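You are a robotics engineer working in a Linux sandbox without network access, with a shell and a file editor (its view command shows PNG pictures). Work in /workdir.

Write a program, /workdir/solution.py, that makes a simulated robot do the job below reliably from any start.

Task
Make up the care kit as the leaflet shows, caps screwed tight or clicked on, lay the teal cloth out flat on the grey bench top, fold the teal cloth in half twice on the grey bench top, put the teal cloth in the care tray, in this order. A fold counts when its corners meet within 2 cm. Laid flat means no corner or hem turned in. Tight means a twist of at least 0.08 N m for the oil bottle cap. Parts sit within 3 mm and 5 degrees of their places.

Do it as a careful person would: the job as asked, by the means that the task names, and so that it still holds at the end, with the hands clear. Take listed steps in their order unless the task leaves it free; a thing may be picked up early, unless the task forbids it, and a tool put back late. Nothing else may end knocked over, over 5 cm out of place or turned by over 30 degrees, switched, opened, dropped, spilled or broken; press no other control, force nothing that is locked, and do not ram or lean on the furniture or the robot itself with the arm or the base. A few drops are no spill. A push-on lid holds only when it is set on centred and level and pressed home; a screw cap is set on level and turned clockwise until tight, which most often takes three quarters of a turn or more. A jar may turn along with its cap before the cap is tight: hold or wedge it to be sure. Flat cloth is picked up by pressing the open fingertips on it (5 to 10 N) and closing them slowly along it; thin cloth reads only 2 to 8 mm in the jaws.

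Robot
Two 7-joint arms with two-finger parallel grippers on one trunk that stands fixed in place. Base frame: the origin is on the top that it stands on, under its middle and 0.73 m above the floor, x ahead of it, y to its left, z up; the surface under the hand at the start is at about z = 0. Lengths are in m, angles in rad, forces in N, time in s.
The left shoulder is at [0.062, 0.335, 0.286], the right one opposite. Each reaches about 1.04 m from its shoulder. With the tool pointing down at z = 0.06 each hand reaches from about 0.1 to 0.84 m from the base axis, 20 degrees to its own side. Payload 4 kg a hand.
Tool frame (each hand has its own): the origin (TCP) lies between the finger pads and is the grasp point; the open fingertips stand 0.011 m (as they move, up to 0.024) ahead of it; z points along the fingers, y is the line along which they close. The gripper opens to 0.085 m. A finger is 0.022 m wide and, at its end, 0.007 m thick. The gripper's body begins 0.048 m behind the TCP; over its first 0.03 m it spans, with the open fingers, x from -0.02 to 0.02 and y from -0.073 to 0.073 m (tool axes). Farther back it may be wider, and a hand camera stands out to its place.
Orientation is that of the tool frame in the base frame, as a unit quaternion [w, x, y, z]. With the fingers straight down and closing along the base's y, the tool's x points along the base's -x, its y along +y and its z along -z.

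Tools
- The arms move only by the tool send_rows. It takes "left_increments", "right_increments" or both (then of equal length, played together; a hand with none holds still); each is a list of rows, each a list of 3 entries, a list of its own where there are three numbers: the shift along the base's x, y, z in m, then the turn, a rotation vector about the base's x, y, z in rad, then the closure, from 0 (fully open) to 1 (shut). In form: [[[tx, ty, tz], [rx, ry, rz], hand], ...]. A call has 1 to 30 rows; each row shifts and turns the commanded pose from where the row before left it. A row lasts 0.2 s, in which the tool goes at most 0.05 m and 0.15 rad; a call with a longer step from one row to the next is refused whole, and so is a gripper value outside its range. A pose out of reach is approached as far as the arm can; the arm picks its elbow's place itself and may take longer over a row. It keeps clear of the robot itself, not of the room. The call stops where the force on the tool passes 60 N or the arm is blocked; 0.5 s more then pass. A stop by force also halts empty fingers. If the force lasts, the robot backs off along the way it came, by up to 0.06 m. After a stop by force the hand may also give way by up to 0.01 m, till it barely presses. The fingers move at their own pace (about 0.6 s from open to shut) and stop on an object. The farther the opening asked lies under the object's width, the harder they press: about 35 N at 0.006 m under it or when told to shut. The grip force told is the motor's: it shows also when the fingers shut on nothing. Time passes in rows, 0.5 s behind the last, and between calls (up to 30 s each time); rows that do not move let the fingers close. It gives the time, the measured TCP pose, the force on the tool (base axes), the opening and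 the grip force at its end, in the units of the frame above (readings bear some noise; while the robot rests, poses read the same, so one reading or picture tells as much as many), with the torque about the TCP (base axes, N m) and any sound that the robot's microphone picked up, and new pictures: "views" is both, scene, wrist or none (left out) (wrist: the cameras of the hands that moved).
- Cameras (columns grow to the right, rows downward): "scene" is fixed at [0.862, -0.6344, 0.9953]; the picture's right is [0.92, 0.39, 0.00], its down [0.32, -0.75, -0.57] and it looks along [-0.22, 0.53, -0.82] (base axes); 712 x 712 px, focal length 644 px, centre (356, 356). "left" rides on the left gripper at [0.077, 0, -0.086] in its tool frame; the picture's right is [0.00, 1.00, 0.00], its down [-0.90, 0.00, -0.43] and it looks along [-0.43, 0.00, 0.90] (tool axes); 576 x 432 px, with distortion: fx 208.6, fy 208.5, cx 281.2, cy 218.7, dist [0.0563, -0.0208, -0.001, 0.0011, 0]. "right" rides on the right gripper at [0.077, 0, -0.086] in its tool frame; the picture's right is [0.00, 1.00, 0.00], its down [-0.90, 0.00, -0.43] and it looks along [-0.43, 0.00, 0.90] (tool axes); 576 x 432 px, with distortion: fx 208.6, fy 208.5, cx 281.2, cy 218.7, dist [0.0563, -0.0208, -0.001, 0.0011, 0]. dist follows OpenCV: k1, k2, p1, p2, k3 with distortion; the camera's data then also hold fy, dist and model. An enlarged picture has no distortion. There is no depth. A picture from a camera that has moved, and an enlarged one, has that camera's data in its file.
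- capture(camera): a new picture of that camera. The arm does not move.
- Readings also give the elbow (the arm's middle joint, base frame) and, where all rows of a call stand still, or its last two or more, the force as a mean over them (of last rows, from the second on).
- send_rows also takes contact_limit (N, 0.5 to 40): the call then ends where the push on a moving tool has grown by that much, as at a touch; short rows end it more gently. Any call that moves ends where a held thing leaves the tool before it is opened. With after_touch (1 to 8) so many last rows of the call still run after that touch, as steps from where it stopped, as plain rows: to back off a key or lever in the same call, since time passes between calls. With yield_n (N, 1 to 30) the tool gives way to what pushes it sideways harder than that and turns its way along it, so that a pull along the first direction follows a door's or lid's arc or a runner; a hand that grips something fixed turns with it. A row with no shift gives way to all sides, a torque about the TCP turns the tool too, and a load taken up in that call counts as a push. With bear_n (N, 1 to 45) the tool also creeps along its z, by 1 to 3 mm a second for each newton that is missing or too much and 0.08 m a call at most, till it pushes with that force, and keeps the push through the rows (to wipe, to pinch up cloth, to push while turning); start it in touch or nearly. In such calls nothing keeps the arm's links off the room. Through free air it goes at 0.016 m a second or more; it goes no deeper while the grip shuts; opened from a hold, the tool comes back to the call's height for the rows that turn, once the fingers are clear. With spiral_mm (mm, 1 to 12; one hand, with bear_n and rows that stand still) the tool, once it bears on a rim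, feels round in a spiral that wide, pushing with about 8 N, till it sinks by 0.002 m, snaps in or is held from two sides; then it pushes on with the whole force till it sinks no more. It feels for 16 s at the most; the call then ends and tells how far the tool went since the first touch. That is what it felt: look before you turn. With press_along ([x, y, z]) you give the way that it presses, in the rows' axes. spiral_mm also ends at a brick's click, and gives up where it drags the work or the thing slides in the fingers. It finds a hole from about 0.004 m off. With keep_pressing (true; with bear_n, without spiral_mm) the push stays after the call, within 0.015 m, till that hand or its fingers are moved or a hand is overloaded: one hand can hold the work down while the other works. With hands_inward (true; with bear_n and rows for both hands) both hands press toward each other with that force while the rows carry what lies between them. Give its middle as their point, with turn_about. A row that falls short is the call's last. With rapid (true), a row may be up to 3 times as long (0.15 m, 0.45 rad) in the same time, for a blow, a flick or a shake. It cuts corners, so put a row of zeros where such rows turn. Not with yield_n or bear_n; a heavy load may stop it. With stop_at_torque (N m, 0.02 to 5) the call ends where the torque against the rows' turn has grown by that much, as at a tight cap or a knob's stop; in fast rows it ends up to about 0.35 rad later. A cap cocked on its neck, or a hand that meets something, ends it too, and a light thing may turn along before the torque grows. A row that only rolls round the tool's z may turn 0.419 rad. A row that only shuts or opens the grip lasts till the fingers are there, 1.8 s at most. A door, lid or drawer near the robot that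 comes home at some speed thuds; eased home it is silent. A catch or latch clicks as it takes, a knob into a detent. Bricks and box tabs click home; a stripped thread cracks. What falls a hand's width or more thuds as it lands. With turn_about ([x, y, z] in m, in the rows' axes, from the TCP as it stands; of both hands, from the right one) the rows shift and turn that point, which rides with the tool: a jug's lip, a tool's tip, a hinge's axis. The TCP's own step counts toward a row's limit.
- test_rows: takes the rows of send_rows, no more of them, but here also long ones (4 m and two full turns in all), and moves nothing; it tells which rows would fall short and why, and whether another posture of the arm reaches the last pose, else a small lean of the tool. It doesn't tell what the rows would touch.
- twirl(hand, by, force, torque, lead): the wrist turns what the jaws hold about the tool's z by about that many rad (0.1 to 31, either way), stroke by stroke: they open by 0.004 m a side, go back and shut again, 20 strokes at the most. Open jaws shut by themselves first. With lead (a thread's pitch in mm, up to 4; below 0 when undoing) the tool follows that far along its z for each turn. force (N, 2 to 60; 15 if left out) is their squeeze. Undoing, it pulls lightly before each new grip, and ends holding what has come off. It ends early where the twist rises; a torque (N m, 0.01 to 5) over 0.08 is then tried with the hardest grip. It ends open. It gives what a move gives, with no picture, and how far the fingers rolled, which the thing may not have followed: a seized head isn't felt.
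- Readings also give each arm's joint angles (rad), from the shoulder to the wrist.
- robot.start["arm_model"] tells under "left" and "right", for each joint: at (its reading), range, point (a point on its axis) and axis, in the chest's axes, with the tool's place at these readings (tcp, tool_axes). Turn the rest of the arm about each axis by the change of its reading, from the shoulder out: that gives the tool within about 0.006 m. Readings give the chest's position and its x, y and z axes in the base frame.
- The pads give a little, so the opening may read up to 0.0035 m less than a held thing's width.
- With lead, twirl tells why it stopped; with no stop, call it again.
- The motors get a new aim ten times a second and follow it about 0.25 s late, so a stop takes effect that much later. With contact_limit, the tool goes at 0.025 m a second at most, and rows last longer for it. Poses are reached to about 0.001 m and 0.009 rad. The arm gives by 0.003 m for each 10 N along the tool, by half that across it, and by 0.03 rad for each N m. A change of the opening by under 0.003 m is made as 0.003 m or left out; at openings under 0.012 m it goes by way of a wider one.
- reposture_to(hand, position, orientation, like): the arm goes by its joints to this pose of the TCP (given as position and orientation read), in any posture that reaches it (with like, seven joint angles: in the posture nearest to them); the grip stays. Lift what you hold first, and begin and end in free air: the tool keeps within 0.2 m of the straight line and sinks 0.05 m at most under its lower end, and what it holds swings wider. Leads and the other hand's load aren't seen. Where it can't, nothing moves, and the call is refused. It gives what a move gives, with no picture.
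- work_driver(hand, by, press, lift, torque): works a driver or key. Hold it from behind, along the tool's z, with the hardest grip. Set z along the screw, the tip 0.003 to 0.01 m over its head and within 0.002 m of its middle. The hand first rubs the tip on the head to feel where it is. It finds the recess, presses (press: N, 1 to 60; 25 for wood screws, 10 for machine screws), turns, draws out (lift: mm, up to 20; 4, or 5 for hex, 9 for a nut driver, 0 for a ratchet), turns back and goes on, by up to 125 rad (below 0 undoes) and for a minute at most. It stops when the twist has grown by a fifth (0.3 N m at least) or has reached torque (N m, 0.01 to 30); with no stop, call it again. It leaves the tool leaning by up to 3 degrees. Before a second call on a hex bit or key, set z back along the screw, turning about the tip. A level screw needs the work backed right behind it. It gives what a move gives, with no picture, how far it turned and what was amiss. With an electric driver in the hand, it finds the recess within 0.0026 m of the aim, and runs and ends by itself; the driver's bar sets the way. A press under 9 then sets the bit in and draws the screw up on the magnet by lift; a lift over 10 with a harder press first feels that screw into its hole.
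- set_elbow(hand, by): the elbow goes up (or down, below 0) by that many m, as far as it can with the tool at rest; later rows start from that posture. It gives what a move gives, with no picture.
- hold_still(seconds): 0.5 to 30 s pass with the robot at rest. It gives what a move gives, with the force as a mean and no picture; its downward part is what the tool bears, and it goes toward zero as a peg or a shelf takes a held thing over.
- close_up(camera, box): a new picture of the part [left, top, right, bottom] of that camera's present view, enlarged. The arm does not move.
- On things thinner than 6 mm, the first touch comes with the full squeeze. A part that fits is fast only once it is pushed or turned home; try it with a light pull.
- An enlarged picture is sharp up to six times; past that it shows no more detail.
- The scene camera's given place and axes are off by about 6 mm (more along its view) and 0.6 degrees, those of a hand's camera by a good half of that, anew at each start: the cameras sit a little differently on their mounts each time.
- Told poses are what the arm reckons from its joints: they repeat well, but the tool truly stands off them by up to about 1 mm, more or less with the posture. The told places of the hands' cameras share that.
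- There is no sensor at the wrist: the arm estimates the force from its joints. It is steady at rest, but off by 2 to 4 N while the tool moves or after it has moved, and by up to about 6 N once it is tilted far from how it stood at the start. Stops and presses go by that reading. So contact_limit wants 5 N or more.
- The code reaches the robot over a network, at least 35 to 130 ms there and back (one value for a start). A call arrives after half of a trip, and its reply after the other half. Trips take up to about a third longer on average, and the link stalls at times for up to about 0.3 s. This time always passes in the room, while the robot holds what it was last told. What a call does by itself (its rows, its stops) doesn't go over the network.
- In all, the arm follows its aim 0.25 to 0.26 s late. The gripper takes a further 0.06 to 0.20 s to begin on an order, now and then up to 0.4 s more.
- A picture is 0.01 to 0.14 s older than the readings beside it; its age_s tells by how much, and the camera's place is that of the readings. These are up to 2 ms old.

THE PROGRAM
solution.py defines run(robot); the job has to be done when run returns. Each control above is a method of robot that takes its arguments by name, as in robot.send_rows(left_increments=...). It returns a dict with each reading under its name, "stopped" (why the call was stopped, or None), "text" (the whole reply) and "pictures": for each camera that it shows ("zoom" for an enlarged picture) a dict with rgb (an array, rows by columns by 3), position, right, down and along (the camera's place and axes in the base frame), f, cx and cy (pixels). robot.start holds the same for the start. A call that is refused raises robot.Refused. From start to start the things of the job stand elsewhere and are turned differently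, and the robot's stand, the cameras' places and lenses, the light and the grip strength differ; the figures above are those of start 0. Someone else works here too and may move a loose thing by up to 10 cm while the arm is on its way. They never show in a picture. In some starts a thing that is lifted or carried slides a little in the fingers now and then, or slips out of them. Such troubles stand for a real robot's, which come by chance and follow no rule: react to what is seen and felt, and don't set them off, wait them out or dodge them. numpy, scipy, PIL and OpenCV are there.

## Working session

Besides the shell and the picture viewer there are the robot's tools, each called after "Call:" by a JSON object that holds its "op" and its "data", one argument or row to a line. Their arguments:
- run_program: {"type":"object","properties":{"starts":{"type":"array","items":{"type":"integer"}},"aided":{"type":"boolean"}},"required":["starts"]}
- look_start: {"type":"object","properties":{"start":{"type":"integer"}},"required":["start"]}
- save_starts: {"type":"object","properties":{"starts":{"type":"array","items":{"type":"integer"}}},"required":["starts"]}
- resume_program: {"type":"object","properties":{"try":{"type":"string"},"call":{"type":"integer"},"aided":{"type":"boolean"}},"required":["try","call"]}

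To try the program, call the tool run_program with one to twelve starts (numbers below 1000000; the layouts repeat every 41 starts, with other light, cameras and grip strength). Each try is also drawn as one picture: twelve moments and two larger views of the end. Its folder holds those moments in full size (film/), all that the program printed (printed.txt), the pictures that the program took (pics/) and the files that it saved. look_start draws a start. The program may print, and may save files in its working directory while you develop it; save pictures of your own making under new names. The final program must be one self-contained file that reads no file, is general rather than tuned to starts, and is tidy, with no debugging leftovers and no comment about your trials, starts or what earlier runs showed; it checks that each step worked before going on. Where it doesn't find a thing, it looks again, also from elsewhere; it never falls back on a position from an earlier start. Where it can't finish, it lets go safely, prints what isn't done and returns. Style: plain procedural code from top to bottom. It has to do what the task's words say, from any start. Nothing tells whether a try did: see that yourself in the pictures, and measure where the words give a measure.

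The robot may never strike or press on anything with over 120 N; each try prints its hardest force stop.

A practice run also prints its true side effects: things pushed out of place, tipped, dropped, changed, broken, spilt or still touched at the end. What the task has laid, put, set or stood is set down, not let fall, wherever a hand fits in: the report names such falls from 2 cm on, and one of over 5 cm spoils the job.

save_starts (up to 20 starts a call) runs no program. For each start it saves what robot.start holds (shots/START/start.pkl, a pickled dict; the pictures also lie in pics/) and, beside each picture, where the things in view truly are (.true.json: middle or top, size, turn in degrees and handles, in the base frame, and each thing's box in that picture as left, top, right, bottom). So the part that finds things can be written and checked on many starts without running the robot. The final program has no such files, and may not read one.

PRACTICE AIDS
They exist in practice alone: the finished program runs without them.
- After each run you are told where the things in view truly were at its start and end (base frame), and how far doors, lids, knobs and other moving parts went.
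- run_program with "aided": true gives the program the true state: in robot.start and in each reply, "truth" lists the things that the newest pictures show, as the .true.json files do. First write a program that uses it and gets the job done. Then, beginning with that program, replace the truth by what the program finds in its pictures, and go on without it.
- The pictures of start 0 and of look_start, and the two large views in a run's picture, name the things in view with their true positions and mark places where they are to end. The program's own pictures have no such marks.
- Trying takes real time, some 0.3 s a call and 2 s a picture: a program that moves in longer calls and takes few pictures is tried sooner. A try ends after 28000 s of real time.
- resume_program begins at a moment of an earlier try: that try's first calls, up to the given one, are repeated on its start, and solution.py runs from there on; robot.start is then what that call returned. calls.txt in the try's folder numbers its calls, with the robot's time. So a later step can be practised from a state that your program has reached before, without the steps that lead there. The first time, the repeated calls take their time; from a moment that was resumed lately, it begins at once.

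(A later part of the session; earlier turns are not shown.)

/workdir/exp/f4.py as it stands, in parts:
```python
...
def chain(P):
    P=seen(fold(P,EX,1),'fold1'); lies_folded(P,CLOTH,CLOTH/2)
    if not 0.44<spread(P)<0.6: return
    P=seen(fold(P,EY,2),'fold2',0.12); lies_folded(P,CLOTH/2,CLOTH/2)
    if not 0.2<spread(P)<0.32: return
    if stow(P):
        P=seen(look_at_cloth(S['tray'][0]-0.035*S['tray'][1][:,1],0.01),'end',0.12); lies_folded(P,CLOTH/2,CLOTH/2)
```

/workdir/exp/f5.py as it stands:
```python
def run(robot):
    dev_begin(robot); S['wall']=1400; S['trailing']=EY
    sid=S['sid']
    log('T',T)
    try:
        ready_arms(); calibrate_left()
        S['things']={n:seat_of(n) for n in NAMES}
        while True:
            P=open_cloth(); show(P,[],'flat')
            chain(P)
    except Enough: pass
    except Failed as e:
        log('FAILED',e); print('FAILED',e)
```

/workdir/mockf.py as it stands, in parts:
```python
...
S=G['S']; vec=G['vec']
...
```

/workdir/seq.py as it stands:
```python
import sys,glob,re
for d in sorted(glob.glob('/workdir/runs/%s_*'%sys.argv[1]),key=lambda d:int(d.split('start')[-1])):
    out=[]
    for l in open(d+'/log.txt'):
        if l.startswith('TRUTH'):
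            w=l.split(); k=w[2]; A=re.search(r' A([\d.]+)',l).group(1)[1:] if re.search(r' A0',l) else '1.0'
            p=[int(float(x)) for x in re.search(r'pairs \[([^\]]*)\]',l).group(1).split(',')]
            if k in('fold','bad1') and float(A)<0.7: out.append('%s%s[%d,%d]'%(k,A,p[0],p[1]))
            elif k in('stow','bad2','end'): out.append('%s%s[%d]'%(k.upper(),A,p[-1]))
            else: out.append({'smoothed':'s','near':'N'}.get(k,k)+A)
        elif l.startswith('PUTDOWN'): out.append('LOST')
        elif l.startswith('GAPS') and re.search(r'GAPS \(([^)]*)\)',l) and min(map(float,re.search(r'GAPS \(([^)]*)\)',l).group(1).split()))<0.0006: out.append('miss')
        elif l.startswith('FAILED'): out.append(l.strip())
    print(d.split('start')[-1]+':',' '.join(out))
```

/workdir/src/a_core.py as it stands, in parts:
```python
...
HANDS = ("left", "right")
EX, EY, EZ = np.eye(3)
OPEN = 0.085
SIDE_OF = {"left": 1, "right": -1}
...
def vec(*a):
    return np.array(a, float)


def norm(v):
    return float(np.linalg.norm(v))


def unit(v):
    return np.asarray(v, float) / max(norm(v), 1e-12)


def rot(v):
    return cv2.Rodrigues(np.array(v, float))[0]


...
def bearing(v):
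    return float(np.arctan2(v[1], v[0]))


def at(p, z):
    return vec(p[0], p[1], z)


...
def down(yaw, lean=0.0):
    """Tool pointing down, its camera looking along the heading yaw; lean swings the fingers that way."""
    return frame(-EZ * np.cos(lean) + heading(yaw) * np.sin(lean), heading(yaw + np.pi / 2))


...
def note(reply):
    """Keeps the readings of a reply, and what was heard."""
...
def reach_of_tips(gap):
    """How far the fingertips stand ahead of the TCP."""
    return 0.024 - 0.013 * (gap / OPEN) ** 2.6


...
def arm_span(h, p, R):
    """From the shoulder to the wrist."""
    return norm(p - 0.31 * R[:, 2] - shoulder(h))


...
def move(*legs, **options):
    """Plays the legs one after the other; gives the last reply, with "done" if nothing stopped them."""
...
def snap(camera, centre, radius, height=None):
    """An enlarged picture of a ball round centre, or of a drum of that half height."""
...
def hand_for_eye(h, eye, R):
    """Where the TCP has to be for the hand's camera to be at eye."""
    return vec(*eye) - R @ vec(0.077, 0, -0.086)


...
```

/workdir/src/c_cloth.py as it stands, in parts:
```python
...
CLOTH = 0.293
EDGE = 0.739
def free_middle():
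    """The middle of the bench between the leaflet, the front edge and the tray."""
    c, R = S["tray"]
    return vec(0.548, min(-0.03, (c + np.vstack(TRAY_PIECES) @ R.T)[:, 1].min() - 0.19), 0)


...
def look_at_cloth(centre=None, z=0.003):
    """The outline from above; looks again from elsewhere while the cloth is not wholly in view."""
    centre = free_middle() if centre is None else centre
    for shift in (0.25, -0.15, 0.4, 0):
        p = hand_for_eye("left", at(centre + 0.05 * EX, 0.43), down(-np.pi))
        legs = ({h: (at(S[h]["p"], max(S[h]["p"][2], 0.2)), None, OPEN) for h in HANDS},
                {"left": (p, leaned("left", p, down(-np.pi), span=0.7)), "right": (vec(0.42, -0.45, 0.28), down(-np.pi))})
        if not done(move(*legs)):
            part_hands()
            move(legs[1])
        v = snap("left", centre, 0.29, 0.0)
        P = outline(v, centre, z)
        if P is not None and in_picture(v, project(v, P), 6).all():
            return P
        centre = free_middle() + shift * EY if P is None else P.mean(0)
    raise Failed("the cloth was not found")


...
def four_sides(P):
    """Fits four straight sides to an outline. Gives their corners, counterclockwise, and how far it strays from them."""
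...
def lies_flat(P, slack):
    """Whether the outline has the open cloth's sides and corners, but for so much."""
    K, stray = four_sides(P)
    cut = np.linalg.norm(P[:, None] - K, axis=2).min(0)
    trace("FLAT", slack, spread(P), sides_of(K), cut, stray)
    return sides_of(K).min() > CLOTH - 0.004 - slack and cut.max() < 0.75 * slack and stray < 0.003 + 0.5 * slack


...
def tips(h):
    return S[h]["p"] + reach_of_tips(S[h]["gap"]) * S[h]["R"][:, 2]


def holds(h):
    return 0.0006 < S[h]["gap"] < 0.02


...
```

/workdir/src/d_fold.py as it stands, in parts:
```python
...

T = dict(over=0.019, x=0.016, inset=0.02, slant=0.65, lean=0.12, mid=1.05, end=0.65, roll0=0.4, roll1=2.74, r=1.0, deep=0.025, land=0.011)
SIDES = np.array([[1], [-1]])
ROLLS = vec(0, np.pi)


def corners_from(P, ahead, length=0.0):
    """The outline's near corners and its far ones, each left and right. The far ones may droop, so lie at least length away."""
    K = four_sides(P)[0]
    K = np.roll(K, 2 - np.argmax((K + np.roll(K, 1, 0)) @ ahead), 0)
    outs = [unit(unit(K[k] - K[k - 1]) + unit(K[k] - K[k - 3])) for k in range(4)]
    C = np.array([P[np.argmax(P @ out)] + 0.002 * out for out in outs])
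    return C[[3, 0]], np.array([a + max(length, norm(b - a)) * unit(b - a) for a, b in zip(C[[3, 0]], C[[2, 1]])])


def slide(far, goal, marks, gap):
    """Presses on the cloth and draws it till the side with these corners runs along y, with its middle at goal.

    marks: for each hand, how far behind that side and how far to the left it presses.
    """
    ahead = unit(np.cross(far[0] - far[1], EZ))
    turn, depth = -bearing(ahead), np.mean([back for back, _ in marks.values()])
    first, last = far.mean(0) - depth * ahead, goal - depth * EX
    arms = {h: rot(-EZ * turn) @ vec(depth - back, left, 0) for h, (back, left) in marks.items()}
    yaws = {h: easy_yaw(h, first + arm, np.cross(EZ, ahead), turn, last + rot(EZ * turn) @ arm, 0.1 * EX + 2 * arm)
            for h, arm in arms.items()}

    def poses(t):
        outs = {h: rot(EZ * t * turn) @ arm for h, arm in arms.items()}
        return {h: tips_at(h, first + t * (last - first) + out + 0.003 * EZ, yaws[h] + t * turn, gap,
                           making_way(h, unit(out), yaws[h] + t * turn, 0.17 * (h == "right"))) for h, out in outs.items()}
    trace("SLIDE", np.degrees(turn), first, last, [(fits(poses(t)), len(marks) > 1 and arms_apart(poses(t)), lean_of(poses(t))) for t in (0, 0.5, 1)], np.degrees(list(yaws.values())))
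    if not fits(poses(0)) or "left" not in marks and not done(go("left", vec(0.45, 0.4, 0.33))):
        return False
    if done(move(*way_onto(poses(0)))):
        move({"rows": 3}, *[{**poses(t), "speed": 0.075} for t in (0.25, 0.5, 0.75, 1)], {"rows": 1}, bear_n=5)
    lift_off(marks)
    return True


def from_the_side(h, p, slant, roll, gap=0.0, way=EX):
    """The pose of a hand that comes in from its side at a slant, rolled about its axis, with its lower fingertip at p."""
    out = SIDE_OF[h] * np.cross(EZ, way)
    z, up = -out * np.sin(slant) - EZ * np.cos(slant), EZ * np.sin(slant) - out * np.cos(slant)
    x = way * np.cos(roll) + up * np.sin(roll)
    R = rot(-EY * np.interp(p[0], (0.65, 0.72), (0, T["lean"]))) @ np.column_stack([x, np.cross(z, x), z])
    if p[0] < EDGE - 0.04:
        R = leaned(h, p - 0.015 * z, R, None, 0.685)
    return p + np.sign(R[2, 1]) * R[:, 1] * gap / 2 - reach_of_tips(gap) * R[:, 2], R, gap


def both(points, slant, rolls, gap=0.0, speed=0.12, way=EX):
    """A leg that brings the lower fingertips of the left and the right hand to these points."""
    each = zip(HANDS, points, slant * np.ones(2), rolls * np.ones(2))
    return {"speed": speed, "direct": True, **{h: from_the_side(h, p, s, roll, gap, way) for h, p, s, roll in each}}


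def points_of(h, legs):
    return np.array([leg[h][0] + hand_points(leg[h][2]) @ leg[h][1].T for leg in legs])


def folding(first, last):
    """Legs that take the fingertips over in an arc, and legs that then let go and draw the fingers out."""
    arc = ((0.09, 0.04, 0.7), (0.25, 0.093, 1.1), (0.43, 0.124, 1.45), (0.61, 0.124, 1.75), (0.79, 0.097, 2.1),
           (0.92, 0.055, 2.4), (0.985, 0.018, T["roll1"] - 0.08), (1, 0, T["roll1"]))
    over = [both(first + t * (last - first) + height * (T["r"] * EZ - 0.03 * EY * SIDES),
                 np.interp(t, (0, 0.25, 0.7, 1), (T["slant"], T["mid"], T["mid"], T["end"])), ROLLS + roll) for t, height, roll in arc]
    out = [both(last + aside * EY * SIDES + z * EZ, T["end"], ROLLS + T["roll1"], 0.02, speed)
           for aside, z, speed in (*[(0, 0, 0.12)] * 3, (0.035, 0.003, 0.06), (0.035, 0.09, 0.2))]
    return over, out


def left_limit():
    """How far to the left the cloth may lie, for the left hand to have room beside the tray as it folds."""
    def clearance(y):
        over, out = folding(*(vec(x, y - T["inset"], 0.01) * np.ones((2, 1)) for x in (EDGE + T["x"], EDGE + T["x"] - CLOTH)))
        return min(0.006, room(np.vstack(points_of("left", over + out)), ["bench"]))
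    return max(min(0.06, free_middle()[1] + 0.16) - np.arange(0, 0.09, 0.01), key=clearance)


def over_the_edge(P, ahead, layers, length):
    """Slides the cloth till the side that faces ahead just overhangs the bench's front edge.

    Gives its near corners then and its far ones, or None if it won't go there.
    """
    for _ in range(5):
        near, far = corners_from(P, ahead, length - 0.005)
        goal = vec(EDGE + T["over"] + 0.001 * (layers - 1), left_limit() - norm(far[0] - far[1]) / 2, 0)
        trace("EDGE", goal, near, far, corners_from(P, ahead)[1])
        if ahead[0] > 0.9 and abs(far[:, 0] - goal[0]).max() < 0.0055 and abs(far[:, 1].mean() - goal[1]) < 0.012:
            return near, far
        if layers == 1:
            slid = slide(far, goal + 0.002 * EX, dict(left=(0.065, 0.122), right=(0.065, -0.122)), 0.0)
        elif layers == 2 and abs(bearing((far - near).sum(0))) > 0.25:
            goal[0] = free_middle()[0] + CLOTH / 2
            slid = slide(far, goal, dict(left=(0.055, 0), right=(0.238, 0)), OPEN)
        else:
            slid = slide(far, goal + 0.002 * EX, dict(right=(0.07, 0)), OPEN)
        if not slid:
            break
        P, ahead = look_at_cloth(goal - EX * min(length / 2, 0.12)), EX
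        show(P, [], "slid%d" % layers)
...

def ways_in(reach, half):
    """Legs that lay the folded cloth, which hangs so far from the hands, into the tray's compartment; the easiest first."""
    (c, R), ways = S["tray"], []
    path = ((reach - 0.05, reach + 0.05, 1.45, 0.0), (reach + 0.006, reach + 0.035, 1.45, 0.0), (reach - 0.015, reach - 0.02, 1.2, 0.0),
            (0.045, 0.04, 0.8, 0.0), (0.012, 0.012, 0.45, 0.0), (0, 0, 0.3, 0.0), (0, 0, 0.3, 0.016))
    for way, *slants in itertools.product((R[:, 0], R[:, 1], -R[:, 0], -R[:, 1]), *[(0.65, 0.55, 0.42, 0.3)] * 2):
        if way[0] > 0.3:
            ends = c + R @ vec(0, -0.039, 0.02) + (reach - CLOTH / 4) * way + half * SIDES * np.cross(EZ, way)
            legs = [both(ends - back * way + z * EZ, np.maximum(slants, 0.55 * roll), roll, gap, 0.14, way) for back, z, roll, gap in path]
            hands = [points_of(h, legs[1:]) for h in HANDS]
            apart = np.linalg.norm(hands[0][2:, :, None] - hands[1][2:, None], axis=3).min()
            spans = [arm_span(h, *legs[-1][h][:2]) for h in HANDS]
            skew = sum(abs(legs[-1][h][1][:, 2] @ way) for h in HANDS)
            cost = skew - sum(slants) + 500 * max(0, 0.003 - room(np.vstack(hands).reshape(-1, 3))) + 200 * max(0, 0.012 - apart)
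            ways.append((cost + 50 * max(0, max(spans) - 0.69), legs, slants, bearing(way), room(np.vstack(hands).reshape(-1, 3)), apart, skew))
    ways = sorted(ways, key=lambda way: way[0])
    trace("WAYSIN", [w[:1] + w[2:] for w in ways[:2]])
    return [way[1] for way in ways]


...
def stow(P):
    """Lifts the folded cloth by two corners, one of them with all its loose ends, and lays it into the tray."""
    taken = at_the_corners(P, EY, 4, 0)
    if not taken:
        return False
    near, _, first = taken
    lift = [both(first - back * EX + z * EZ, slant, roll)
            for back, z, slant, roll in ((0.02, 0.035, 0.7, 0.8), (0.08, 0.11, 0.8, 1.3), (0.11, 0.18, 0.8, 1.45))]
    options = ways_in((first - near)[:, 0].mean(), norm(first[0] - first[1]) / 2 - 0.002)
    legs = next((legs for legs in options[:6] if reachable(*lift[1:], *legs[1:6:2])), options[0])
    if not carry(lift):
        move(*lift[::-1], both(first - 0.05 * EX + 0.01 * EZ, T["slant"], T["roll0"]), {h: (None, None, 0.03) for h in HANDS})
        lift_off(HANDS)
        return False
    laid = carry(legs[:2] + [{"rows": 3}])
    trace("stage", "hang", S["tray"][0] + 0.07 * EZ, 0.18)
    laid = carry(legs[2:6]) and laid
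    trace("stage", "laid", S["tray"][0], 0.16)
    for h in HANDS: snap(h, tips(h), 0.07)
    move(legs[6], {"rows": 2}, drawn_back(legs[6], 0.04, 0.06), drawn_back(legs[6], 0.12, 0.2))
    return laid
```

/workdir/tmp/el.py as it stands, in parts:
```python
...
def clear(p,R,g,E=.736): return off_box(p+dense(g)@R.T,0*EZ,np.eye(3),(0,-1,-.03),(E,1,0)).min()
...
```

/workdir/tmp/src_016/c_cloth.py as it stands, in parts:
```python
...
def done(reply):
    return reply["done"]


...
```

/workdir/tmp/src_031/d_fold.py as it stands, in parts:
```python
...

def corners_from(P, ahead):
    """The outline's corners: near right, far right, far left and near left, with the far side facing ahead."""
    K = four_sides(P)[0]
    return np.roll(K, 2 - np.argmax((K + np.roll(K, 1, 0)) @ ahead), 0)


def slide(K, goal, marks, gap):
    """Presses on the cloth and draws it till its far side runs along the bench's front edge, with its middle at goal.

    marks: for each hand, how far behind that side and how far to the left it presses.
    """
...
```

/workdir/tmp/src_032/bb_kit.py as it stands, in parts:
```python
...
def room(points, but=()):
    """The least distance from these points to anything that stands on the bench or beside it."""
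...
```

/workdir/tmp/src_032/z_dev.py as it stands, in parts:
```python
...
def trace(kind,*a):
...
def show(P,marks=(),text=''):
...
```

```bash
cd /workdir && for s in 7 11 25; do echo "== $s"; grep -E "^(TRUTH|FLAT|SMOOTH|NOSTROKE|PUTDOWN)" runs/033_start$s/log.txt | cut -c1-135 | grep -v "FLAT 0.036" | tail -32; done; python3 seq.py 033
```

```text
== 7
TRUTH 7 ends A0.22 0.23 0.052 pairs [51.0, 102.0, 124.0, 170.0, 198.0, 256.0] ((0.541 -0.095 0.001) (0.521 0.005 0.002) (0.387 0.109 0.
TRUTH 7 hem A0.38 0.39 0.045 pairs [90.0, 98.0, 186.0, 230.0, 240.0, 260.0] ((0.465 -0.211 0.001) (0.543 -0.167 0.006) (0.435 0.047 0.0
TRUTH 7 scr A0.61 0.6 0.036 pairs [88.0, 248.0, 255.0, 276.0, 282.0, 309.0] ((0.673 -0.161 0.001) (0.585 -0.157 0.001) (0.465 0.068 0.0
TRUTH 7 near A0.90 0.89 0.021 pairs [233.0, 266.0, 269.0, 279.0, 364.0, 375.0] ((0.65 0.145 0.001) (0.665 -0.134 0.001) (0.399 -0.119 0
FLAT 0.008 0.9008 [0.2884, 0.2601, 0.2813, 0.289] [0.0021, 0.0172, 0.0126, 0.0107] 0.0134
TRUTH 7 scr A0.90 0.89 0.021 pairs [233.0, 266.0, 269.0, 279.0, 364.0, 375.0] ((0.65 0.145 0.001) (0.665 -0.134 0.001) (0.399 -0.119 0.
TRUTH 7 scr A0.80 0.79 0.026 pairs [204.0, 252.0, 278.0, 281.0, 356.0, 358.0] ((0.398 0.108 0.001) (0.678 0.081 0.001) (0.672 -0.123 0.
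TRUTH 7 scr A0.80 0.79 0.026 pairs [160.0, 277.0, 279.0, 281.0, 345.0, 354.0] ((0.689 0.068 0.001) (0.603 -0.195 0.001) (0.444 -0.175 0
TRUTH 7 scr A0.86 0.86 0.019 pairs [203.0, 280.0, 284.0, 288.0, 357.0, 386.0] ((0.392 0.104 0.001) (0.679 0.083 0.001) (0.67 -0.12 0.00
TRUTH 7 scr A0.84 0.83 0.019 pairs [193.0, 247.0, 275.0, 285.0, 340.0, 362.0] ((0.678 0.092 0.001) (0.626 -0.188 0.001) (0.437 -0.148 0
TRUTH 7 scr A0.85 0.84 0.023 pairs [205.0, 260.0, 283.0, 287.0, 351.0, 376.0] ((0.394 0.102 0.001) (0.676 0.08 0.001) (0.662 -0.125 0.0
TRUTH 7 scr A0.83 0.82 0.025 pairs [197.0, 246.0, 274.0, 286.0, 327.0, 375.0] ((0.67 0.101 0.001) (0.628 -0.182 0.001) (0.438 -0.129 0.
TRUTH 7 scr A0.82 0.82 0.031 pairs [204.0, 257.0, 259.0, 282.0, 346.0, 362.0] ((0.399 0.101 0.001) (0.68 0.077 0.001) (0.66 -0.126 0.00
== 11
TRUTH 11 ends A0.21 0.22 0.053 pairs [47.0, 98.0, 113.0, 121.0, 137.0, 231.0] ((0.571 -0.115 0.001) (0.532 -0.025 0.003) (0.434 0.071 0
TRUTH 11 ends A0.23 0.25 0.045 pairs [55.0, 103.0, 109.0, 144.0, 154.0, 253.0] ((0.468 -0.205 0.001) (0.466 -0.096 0.003) (0.44 0.046 0
TRUTH 11 hem A0.34 0.34 0.043 pairs [69.0, 103.0, 117.0, 176.0, 214.0, 264.0] ((0.459 -0.204 0.001) (0.441 -0.137 0.002) (0.566 0.037 0
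TRUTH 11 scr A0.37 0.39 0.034 pairs [22.0, 187.0, 207.0, 236.0, 246.0, 323.0] ((0.705 -0.188 0.001) (0.551 -0.049 0.001) (0.698 0.135 0
TRUTH 11 scr A0.76 0.76 0.024 pairs [149.0, 231.0, 234.0, 248.0, 294.0, 309.0] ((0.64 -0.059 0.005) (0.605 0.085 0.018) (0.371 0.092 0.
TRUTH 11 scr A0.91 0.91 0.02 pairs [243.0, 247.0, 265.0, 281.0, 338.0, 391.0] ((0.683 0.113 0.001) (0.402 0.115 0.017) (0.394 -0.15 0.0
TRUTH 11 near A0.91 0.9 0.024 pairs [264.0, 266.0, 288.0, 290.0, 380.0, 402.0] ((0.387 0.104 0.007) (0.411 -0.161 0.001) (0.674 -0.178 
FLAT 0.008 0.9136 [0.2804, 0.2553, 0.2907, 0.2965] [0.0053, 0.0009, 0.0051, 0.0122] 0.0139
TRUTH 11 scr A0.91 0.9 0.024 pairs [264.0, 266.0, 288.0, 290.0, 380.0, 402.0] ((0.387 0.104 0.007) (0.411 -0.161 0.001) (0.674 -0.178 0
TRUTH 11 near A0.91 0.9 0.014 pairs [263.0, 284.0, 286.0, 287.0, 389.0, 402.0] ((0.396 -0.175 0.003) (0.659 -0.174 0.013) (0.681 0.109 
SMOOTH 0.0307 3 2 True
TRUTH 11 smoothed A0.95 0.95 0.013 pairs [278.0, 284.0, 285.0, 289.0, 401.0, 402.0] ((0.39 -0.177 0.004) (0.675 -0.175 0.013) (0.679 0.
SMOOTH 0.0136 3 2 True
TRUTH 11 smoothed A0.96 0.96 0.011 pairs [285.0, 287.0, 289.0, 290.0, 407.0, 407.0] ((0.392 -0.177 0.004) (0.677 -0.181 0.009) (0.682 0
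SMOOTH 0.0173 1 0 True
TRUTH 11 smoothed A0.97 0.97 0.01 pairs [285.0, 290.0, 291.0, 295.0, 410.0, 411.0] ((0.392 -0.181 0.005) (0.677 -0.181 0.009) (0.683 0.
FLAT 0.009 0.9657 [0.2835, 0.2852, 0.2918, 0.2902] [0.0011, 0.0004, 0.0012, 0.0015] 0.0084
TRUTH 11 scr A0.97 0.97 0.01 pairs [285.0, 290.0, 291.0, 295.0, 410.0, 411.0] ((0.392 -0.181 0.005) (0.677 -0.181 0.009) (0.683 0.109 0
TRUTH 11 near A0.94 0.93 0.014 pairs [266.0, 286.0, 287.0, 294.0, 399.0, 402.0] ((0.403 0.12 0.012) (0.399 -0.167 0.009) (0.685 -0.167 
SMOOTH 0.0227 1 0 True
TRUTH 11 smoothed A0.97 0.97 0.009 pairs [285.0, 287.0, 292.0, 293.0, 407.0, 412.0] ((0.389 0.12 0.009) (0.399 -0.167 0.009) (0.684 -0.
SMOOTH 0.0099 3 2 True
TRUTH 11 smoothed A0.97 0.97 0.01 pairs [287.0, 289.0, 291.0, 294.0, 407.0, 414.0] ((0.39 0.119 0.009) (0.399 -0.168 0.01) (0.688 -0.16
FLAT 0.01 0.9725 [0.2851, 0.2855, 0.2902, 0.293] [0.0019, 0.0011, 0.0012, 0.0016] 0.0088
TRUTH 11 scr A0.97 0.97 0.01 pairs [287.0, 289.0, 291.0, 294.0, 407.0, 414.0] ((0.39 0.119 0.009) (0.399 -0.168 0.01) (0.688 -0.168 0.0
TRUTH 11 near A0.93 0.94 0.024 pairs [265.0, 280.0, 290.0, 293.0, 383.0, 414.0] ((0.677 0.128 0.01) (0.413 0.103 0.001) (0.396 -0.176 0
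SMOOTH 0.031 2 1 True
TRUTH 11 smoothed A0.95 0.96 0.018 pairs [260.0, 285.0, 290.0, 294.0, 386.0, 412.0] ((0.68 0.127 0.011) (0.42 0.118 0.003) (0.391 -0.16
FLAT 0.011 0.9542 [0.2827, 0.2809, 0.2934, 0.2926] [0.0041, 0.0128, 0.0004, 0.0025] 0.0132
TRUTH 11 scr A0.95 0.96 0.018 pairs [260.0, 285.0, 290.0, 294.0, 386.0, 412.0] ((0.68 0.127 0.011) (0.42 0.118 0.003) (0.391 -0.166 0.0
== 25
TRUTH 25 ends A0.22 0.23 0.054 pairs [77.0, 104.0, 116.0, 122.0, 155.0, 235.0] ((0.602 -0.055 0.002) (0.595 0.049 0.001) (0.47 0.14 0.0
TRUTH 25 ends A0.21 0.22 0.044 pairs [29.0, 78.0, 90.0, 130.0, 156.0, 214.0] ((0.466 -0.189 0.001) (0.489 -0.114 0.001) (0.401 0.015 0.
TRUTH 25 one A0.24 0.25 0.039 pairs [21.0, 95.0, 106.0, 127.0, 222.0, 233.0] ((0.456 -0.176 0.001) (0.475 -0.184 0.005) (0.425 0.044 0.
TRUTH 25 ends A0.24 0.24 0.044 pairs [13.0, 113.0, 114.0, 124.0, 212.0, 224.0] ((0.537 -0.3 0.001) (0.54 -0.287 0.003) (0.504 -0.078 0.
TRUTH 25 scr A0.28 0.29 0.043 pairs [14.0, 118.0, 180.0, 187.0, 236.0, 248.0] ((0.634 -0.197 0.001) (0.64 -0.185 0.003) (0.616 0.05 0.0
TRUTH 25 scr A0.81 0.8 0.025 pairs [221.0, 234.0, 274.0, 284.0, 355.0, 357.0] ((0.411 -0.108 0.01) (0.642 -0.144 0.016) (0.68 0.127 0.0
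TRUTH 25 near A0.91 0.9 0.017 pairs [258.0, 267.0, 276.0, 281.0, 378.0, 387.0] ((0.666 -0.18 0.012) (0.676 0.087 0.017) (0.396 0.097 0.
FLAT 0.008 0.9105 [0.2601, 0.2865, 0.2887, 0.2899] [0.0047, 0.004, 0.0097, 0.0177] 0.0167
TRUTH 25 scr A0.91 0.9 0.017 pairs [258.0, 267.0, 276.0, 281.0, 378.0, 387.0] ((0.666 -0.18 0.012) (0.676 0.087 0.017) (0.396 0.097 0.0
TRUTH 25 near A0.96 0.95 0.018 pairs [276.0, 279.0, 284.0, 285.0, 386.0, 409.0] ((0.394 -0.177 0.01) (0.67 -0.168 0.018) (0.68 0.115 0.
SMOOTH 0.0152 1 0 True
TRUTH 25 smoothed A0.97 0.96 0.018 pairs [275.0, 283.0, 283.0, 290.0, 388.0, 412.0] ((0.395 -0.176 0.01) (0.67 -0.168 0.018) (0.687 0.1
SMOOTH 0.0156 3 2 True
TRUTH 25 smoothed A0.97 0.96 0.013 pairs [282.0, 287.0, 287.0, 288.0, 398.0, 411.0] ((0.389 -0.174 0.009) (0.677 -0.175 0.011) (0.684 0
SMOOTH 0.0121 1 0 True
TRUTH 25 smoothed A0.98 0.98 0.013 pairs [287.0, 288.0, 288.0, 291.0, 402.0, 414.0] ((0.389 -0.179 0.01) (0.677 -0.175 0.011) (0.684 0.
SMOOTH 0.0079 0 -1 True
TRUTH 25 smoothed A0.99 0.98 0.013 pairs [287.0, 288.0, 289.0, 293.0, 405.0, 414.0] ((0.39 -0.177 0.01) (0.678 -0.178 0.01) (0.683 0.11
FLAT 0.008 0.9871 [0.2905, 0.2892, 0.2903, 0.2939] [0.0015, 0.0014, 0.0025, 0.0016] 0.0042
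TRUTH 25 flat A0.99 0.98 0.013 pairs [287.0, 288.0, 289.0, 293.0, 405.0, 414.0] ((0.39 -0.177 0.01) (0.678 -0.178 0.01) (0.683 0.115 0.
TRUTH 25 slid1 A0.98 0.97 0.012 pairs [288.0, 289.0, 289.0, 292.0, 407.0, 412.0] ((0.467 -0.231 0.01) (0.759 -0.227 0.008) (0.758 0.061
TRUTH 25 slid1 A0.97 0.96 0.014 pairs [281.0, 288.0, 288.0, 291.0, 403.0, 409.0] ((0.464 -0.232 0.01) (0.755 -0.23 0.011) (0.752 0.058 
TRUTH 25 slid1 A0.96 0.95 0.02 pairs [272.0, 287.0, 289.0, 291.0, 402.0, 403.0] ((0.463 -0.232 0.01) (0.754 -0.232 0.012) (0.744 0.057 
TRUTH 25 slid1 A0.94 0.94 0.029 pairs [252.0, 289.0, 291.0, 291.0, 392.0, 402.0] ((0.462 -0.235 0.01) (0.753 -0.236 0.012) (0.726 0.054
TRUTH 25 slid1 A0.91 0.91 0.029 pairs [232.0, 289.0, 291.0, 291.0, 378.0, 400.0] ((0.462 -0.235 0.01) (0.753 -0.233 0.012) (0.706 0.054
TRUTH 25 fold1 A0.92 0.91 0.029 pairs [232.0, 289.0, 291.0, 291.0, 378.0, 400.0] ((0.462 -0.235 0.01) (0.753 -0.233 0.012) (0.706 0.054
TRUTH 25 scr A0.92 0.91 0.029 pairs [232.0, 289.0, 291.0, 291.0, 378.0, 400.0] ((0.462 -0.235 0.01) (0.753 -0.233 0.012) (0.706 0.054 0
TRUTH 25 scr A0.87 0.86 0.028 pairs [228.0, 260.0, 279.0, 290.0, 369.0, 375.0] ((0.672 -0.168 0.009) (0.674 0.122 0.009) (0.397 0.087 0
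0: ends.24 hem.52 scr.88 N.96 s.97 s.98 s.98 s.98 flat.98 slid1.93 slid1.90 slid1.90 slid1.90 slid1.90 fold1.91 N.91 s.92 scr.92 N.98 s.97 s.97 s.98 s.98 flat.98 slid1.94 slid1.95 slid1.95 slid1.95 slid1.94 fold1.95 N.95 scr.95 N.97 s.98 s.99 s.99 s.99 flat.99 slid1.95 slid1.95 slid1.95 fold1.50 slid2.51 slid2.51 fold2.28 slid4.28 slid4.28 END.30[182] one.31
1: one.17 ends.23 hem.42 N.95 s.95 s.97 s.96 s.97 scr.97 N.94 s.96 s.98 s.97 flat.97 slid1.92 slid1.92 slid1.92 slid1.92 fold1.95 N.94 s.95 scr.95 N.97 s.98 s.99 s1.0 flat1.0 slid1.94 slid1.92 slid1.92 slid1.92 slid1.92 fold1.95 N.94 s.96 scr.96
2: ends.18 scr.32 hem.46 scr.31 hem.75 N.95 s.97 s.98 s.99 s.99 flat.99 slid1.97 slid1.96 slid1.95 slid1.94 miss missed.93 fold1.50 slid2.51 slid2.51 fold2.27 slid4.28 END.28[103] one.28
3: ends.20 hem.29 scr.61 N.89 s.89 s.90 s.91 s.93 s.93 s.95 scr.95 N.95 s.95 s.94 s.94 s.94 s.94 scr.94 N.91 s.94 s.94 s.96 s.96 scr.96 N.95 s.98 s.98 s.99 flat.99 slid1.96 slid1.96 slid1.96 slid1.96 slid1.96 fold1.98 N.98 scr.98
7: ends.22 hem.38 scr.61 N.90 scr.90 scr.80 scr.80 scr.86 scr.84 scr.85 scr.83 scr.82
8: one.18 ends.33 scr.55 LOST scr.55 scr.62 scr.77 scr.81 N.92 s.92 s.94 s.96 s.97 s.97 flat.97 slid1.92 slid1.92 slid1.90 slid1.89 slid1.89 fold1.92 N.92 s.95 scr.95 scr.90
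9: ends.20 hem.42 LOST scr.30 hem.56 scr.91 N.92 scr.92 N.96 s.98 s.98 s.99 s.99 flat.99 slid1.97 slid1.97 slid1.97 slid1.96 slid1.94 fold1.96 N.96 scr.96 N.93 s.98 s.99 s.99 flat.99 slid1.96 slid1.96 slid1.96 slid1.96 slid1.96 fold1.97 N.97 s.99 flat.99 slid1.96 slid1.96 slid1.96 slid1.96 slid1.95 fold1.97 N.97 scr.97
11: ends.21 ends.23 hem.34 scr.37 scr.76 scr.91 N.91 scr.91 N.91 s.95 s.96 s.97 scr.97 N.94 s.97 s.97 scr.97 N.93 s.95 scr.95
13: one.16 ends.29 scr.35 hem.36 scr.79 scr.84 N.95 s.97 s.98 s.98 s.99 flat.99 slid1.92 slid1.91 fold1.94 N.94 scr.94 N.95 s.98 s.98 s.99 flat.99 slid1.94 slid1.93 slid1.92 slid1.91 slid1.89 fold1.92 N.92 scr.92
15: ends.21 ends.24 one.26 ends.34 scr.32 hem.72 scr.91 N.90 scr.90 N.96 s.98 s.98 s.99 s.99 flat.99 slid1.97 slid1.95 slid1.94 slid1.94 slid1.94 fold1.95 N.95 s.94 scr.94
19: ends.21 scr.31 miss scr.35 LOST scr.45 hem.69 scr.81 N.88 s.91 s.91 s.92 s.93 hem.93 N.94 s.96 s.98 s.99 scr.99 N.95 s.98 s.98 s.98 flat.98 slid1.95 slid1.93 slid1.91 slid1.91 slid1.91 fold1.91 N.91 s.96 s.96 scr.96
25: ends.22 ends.21 one.24 ends.24 scr.28 scr.81 N.91 scr.91 N.96 s.97 s.97 s.98 s.99 flat.99 slid1.98 slid1.97 slid1.96 slid1.94 slid1.91 fold1.92 scr.92 scr.87
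```

```bash
cd /workdir && cp -r src tmp/src_033
python3 - <<'E'
import re
s=open('/workdir/src/d_fold.py').read()
s=s.replace('''T = dict(over=0.019, x=0.016, inset=0.02, slant=0.65, lean=0.12, mid=1.05, end=0.65, roll0=0.4, roll1=2.74, r=1.0, deep=0.025, land=0.011)
SIDES = np.array([[1], [-1]])
ROLLS = vec(0, np.pi)
''','''T = dict(over={1: vec(0.016, 0.019), 2: vec(0.017, 0.022), 4: vec(0.018, 0.023)}, x=vec(0.0155, 0.017), bite=vec(0.02, 0.022), slant=vec(0.62, 0.85),
         mid=1.05, end=0.65, roll0=0.2, roll1=2.85, deep=vec(0.02, 0.03), land=0.011, gap=0.06)
SIDES = np.array([[1], [-1]])
ROLLS = vec(0, np.pi)
''')
a=s.index('def corners_from'); b=s.index('def slide')
s=s[:a]+'''def corners_from(P, ahead):
    """The outline's near corners and its far ones, each left and right."""
    K = four_sides(P)[0]
    K = np.roll(K, 2 - np.argmax((K + np.roll(K, 1, 0)) @ ahead), 0)
    outs = [unit(unit(K[k] - K[k - 1]) + unit(K[k] - K[k - 3])) for k in range(4)]
    C = np.array([P[np.argmax(P @ out)] + 0.002 * out for out in outs])
    return C[[3, 0]], C[[2, 1]]


'''+s[b:]
a=s.index('def from_the_side'); b=s.index('def both')
s=s[:a]+'''def from_the_side(h, p, slant, roll, gap=0.0, way=EX):
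    """The pose of a hand that comes in from its side at a slant, rolled about its axis, with its lower fingertip at p.

    It leans as far as the reach needs, and as it takes to keep the left arm above the leaflet.
    """
    out = SIDE_OF[h] * np.cross(EZ, way)
    z, up = -out * np.sin(slant) - EZ * np.cos(slant), EZ * np.sin(slant) - out * np.cos(slant)
    x = way * np.cos(roll) + up * np.sin(roll)
    for lean in np.arange(0, 0.5, 0.01):
        R = rot(lean * unit(np.cross(z, EX))) @ np.column_stack([x, np.cross(z, x), z])
        tcp = p + np.sign(R[2, 1]) * R[:, 1] * gap / 2 - reach_of_tips(gap) * R[:, 2]
        if arm_span(h, tcp, R) < min(0.697, 0.523 + 0.58 * (tcp - 0.31 * R[:, 2])[2] + (h == "right")):
            break
    return tcp, R, gap


'''+s[b:]
a=s.index('def folding'); b=s.index('def ways_in')
s=s[:a]+'''def folding(first, last):
    """Legs that take the fingertips over in an arc, and legs that then let go and draw the fingers out."""
    arc = ((0.09, 0.04, 0.6), (0.25, 0.093, 1.1), (0.43, 0.124, 1.45), (0.61, 0.124, 1.75), (0.79, 0.097, 2.1),
           (0.92, 0.055, 2.45), (0.985, 0.018, T["roll1"] - 0.1), (1, 0, T["roll1"]))
    over = [both(first + t * (last - first) + height * (EZ - 0.03 * EY * SIDES),
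                 np.interp(t, (0, 0.25, 0.7, 1), (0.75, T["mid"], T["mid"], T["end"])), ROLLS + roll) for t, height, roll in arc]
    out = [both(last + aside * EY * SIDES + z * EZ, T["end"], ROLLS + T["roll1"], 0.02, speed)
           for aside, z, speed in (*[(0, 0, 0.12)] * 3, (0.035, 0.003, 0.06), (0.035, 0.09, 0.2))]
    return over, out


def left_limit():
    """How far to the left the cloth may lie, for the left hand to have room beside the tray as it folds."""
    def clearance(y):
        over, out = folding(*(vec(x, y - 0.02, 0.01) * np.ones((2, 1)) for x in (EDGE + 0.015, EDGE + 0.015 - CLOTH)))
        return min(0.006, room(np.vstack(points_of("left", over + out)), ["bench"]))
    return max(min(0.06, free_middle()[1] + 0.16) - np.arange(0, 0.09, 0.01), key=clearance)


def over_the_edge(P, ahead, layers, lengths):
    """Slides the cloth till the side that faces ahead just overhangs the bench's front edge.

    Gives its near corners then and its far ones, or None if it won't go there.
    """
    limit, over = left_limit(), T["over"][layers]
    for _ in range(5):
        near, far = corners_from(P, ahead)
        seen = far[:, 0] - EDGE
        far = np.array([a + max(length, norm(b - a)) * unit(b - a) for a, b, length in zip(near, far, lengths)])
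        excess, goal = far[:, 0] - EDGE - over, vec(EDGE + over.mean(), limit - norm(far[0] - far[1]) / 2, 0)
        trace("EDGE", goal, near, far, seen, excess)
        if ahead[0] > 0.9 and -0.04 < far[0, 1] - limit < 0.01:
            if -0.004 < excess.min() and excess.max() < 0.005 and seen.min() > 0.01:
                rim = P[abs(P[:, 0] - EDGE + 0.005) < 0.01, 1]
                return near, np.column_stack([far[:, 0], (rim.max(), rim.min()), (0, 0)])
            goal[1] = far[:, 1].mean()
        back = 0.065 if excess.mean() < 0 else lengths.mean() - 0.065
        far -= np.outer(over - over.mean(), unit((far - near).sum(0)))
        if layers == 1:
            slid = slide(far, goal, dict(left=(back, 0.122), right=(back, -0.122)), 0.0)
        elif layers == 2 and abs(bearing((far - near).sum(0))) > 0.25:
            goal = vec(free_middle()[0] + CLOTH / 2, max(goal[1], -0.02), 0)
            slid = slide(far, goal, dict(right=(0.055, 0), left=(0.238, 0)), OPEN)
        else:
            slid = slide(far, goal, dict(right=(back, 0)), OPEN)
        if not slid:
            break
        P, ahead = look_at_cloth(goal - EX * lengths.mean() / 2), EX
        show(P, [], "slid%d" % layers)
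    return None


def scooping(points, rolls):
    """Legs that set the hands down beside the corners, legs that scoop these up as the hands shut, and legs that back out."""
    def leg(aside, z, gap=T["gap"], speed=0.05, back=0.0):
        return both(points + (aside * SIDES.T).T * EY + np.outer(z * np.ones(2), EZ) - back * EX, T["slant"], rolls + T["roll0"], gap, speed)
    entry, deep = T["bite"] * (1 - np.sin(T["slant"])), -0.003 - T["deep"]
    beside = [leg(0.09, 0.17, speed=0.24, back=0.05), leg(0.05, 0.04, speed=0.2), leg(0.05, deep, speed=0.09)]
    under = [leg(entry, deep, speed=0.06), leg(entry, -0.003 - T["bite"] * np.cos(T["slant"])), leg(0, 0, speed=0.04)]
    shut = [leg(0, 0, gap) for gap in (*np.linspace(T["gap"], 0.015, 6)[1:], 0)]
    return beside, under + shut, [leg(0.05, -0.004, 0.04), *beside[1::-1]]


def take_corners(far, rolls):
    """Takes the overhanging corners by their faces: a finger slips in under each and lifts it as the hand shuts.

    Gives the places of these fingertips, or None with both hands empty and clear.
    """
    points = np.column_stack([EDGE + T["x"], far[:, 1] - T["bite"] * SIDES[:, 0], (0.003, 0.003)])
    beside, scoop, out = scooping(points, rolls)
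    trace("CLAMP", points, [arm_span(h, *beside[2][h][:2]) for h in HANDS])
    taken = done(move(*beside[:2]))
    if taken:
        note(S["robot"].set_elbow(hand="left", by=0.1))
        taken = done(move(beside[2], {}))
        trace("ELBOW", S["left"]["elbow"], S["left"]["force"], S["right"]["force"])
    for h in HANDS[::-1]:
        steps = [{h: leg[h], "speed": leg["speed"]} for leg in scoop]
        taken = taken and done(move(steps[0]))
        trace("stage", "under", points[HANDS.index(h)], 0.07)
        taken = taken and done(move(*steps[1:], {"rows": 3})) and holds(h)
    trace("GAPS", [S[h]["gap"] for h in HANDS], [S[h]["force"] for h in HANDS])
    trace("stage", "clamped", points.mean(0), np.ptp(points[:, 1]) / 2 + 0.06)
    if taken:
        for h in HANDS: snap(h, tips(h), 0.07)
        return points
    move({**{h: (None, None, 0.04) for h in HANDS}, "rows": 3}, *out)
    return None


def at_the_corners(P, ahead, layers, rolls):
    """Brings the side that faces ahead over the edge and takes its corners; gives the near ones, these and the fingertips."""
    lengths = np.linalg.norm(np.subtract(*corners_from(P, ahead)), axis=1) - 0.002
    for _ in range(3):
        corners = over_the_edge(P, ahead, layers, lengths)
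        if corners is None:
            break
        points = take_corners(corners[1], rolls)
        if points is not None:
            return *corners, points
        P, ahead = look_at_cloth(corners[1].mean(0) - EX * lengths.mean() / 2), EX
        show(P, [], "missed")
    return None


def carry(legs):
    """Plays legs with the cloth in both hands, and tells whether they still have it."""
    return done(move(*legs)) and all(map(holds, HANDS))


def fold(P, ahead, layers):
    """Folds the side that faces ahead over onto the opposite one, and gives the outline then."""
    taken = at_the_corners(P, ahead, layers, ROLLS)
    if taken:
        near, far, first = taken
        last = near + (far - first) * (1, -1, 0) - 0.002 * EY * SIDES + (T["land"] + 0.002 * layers) * EZ
        over, out = folding(first, last)
        trace("FOLD", first, last, [room(np.vstack(points_of(h, over + out)), ["bench"]) for h in HANDS])
        if carry(over[:5]):
            trace("stage", "hang", (first + last).mean(0) / 2 + 0.05 * EZ, 0.2)
            if carry(over[5:]):
                trace("stage", "laid", last.mean(0) + 0.05 * EX, 0.2)
                trace("ELBOW", S["left"]["elbow"], S["right"]["elbow"])
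                for h in HANDS: snap(h, tips(h), 0.07)
        move(*out)
        S["trailing"] = -EX
    return look_at_cloth()


'''+s[b:]
s=s.replace("taken = at_the_corners(P, EY, 4, 0)","taken = at_the_corners(P, -EY, 4, 0)")
open('/workdir/src/d_fold.py','w').write(s)
s=open('/workdir/src/c_cloth.py').read()
s=s.replace('''p = hand_for_eye("left", at(centre + 0.05 * EX, 0.43), down(-np.pi))''','''p = hand_for_eye("left", vec(min(centre[0] + 0.05, 0.605), centre[1], 0.43), down(-np.pi))''')
s=s.replace("stray < 0.003 + 0.5 * slack","stray < 0.005 + 0.5 * slack")
open('/workdir/src/c_cloth.py','w').write(s)
E
sed -i 's/fold(P,EY,2)/fold(P,-EY,2)/' exp/f4.py; ./build.sh exp/f4.py exp/f5.py; cat mockf.py
```

```text
2030 solution.py
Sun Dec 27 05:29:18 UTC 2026
import sys,os,glob,numpy as np,time
from mock import *
Mock.set_elbow=lambda s,**o: dict(s.r)
src=open('/workdir/solution.py').read()
os.makedirs('tmp/mock',exist_ok=True); os.system('rm -f tmp/mock/*'); os.chdir('tmp/mock')
G={}; exec(compile(src,'solution.py','exec'),G)
S=G['S']; vec=G['vec']
pics=[f for f in sorted(glob.glob('/workdir/runs/026_start7/v*.pkl')) if pickle.load(open(f,'rb'))['camera']!='scene'][7:]
robot=Mock(9,pics); G['dev_begin'](robot)
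S['tray']=(vec(float(sys.argv[2]),float(sys.argv[3]),0),G['rot'](vec(0,0,float(sys.argv[1]))))
S['things']={n:G['seat_of'](n) for n in G['NAMES']}
S['left']['white']=np.array([120,120,120.]); S['trailing']=G['EY']
v=G['snap']('left',vec(.5,0,0),.3,0.0); G['set_white']([v]); robot.k=0
S['sid']=7
for a in sys.argv[4:]: k,x=a.split('='); G['T'][k]=float(x)
t=time.time()
def rect(c,a,b,yaw):
    K=[c+G['rot'](vec(0,0,yaw))@vec(x*a/2,y*b/2,0) for x,y in((1,1),(-1,1),(-1,-1),(1,-1))]
    return np.vstack([np.linspace(p,q,int(np.linalg.norm(q-p)*1000),endpoint=False) for p,q in zip(K,K[1:]+K[:1])])
m=G['free_middle'](); EX,EY,EZ=np.eye(3); y=G['left_limit'](); print('left limit',y,'middle',m,time.time()-t)
G['TRUTH'].setdefault('teal cloth',dict(own_corners=[[.77,0,-.01]]*4,lies_open=1,top_z=0))
seq=[rect(vec(.61,y-.147,0),.293,.293,.01),rect(vec(.54,y-.147,0),.148,.293,.02),rect(vec(.546,y-.074,0),.293,.148,.02),rect(vec(.611,y-.074,0),.293,.148,.02),rect(vec(.54,y-.074,0),.148,.148,.02),rect(vec(.686,y-.074,0),.148,.148,.02),rect(vec(.58,.29,0),.148,.148,.02)]
look=G['look_at_cloth']
def fake(*a):
    look(); return seq.pop(0)
G['look_at_cloth']=fake
G['chain'](rect(m,.293,.293,0.05)); print(time.time()-t)
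os.system('grep -E "^(SLIDE|CLAMP|FOLD |STOW|WAYSIN)" log.txt | cut -c1-300')
```

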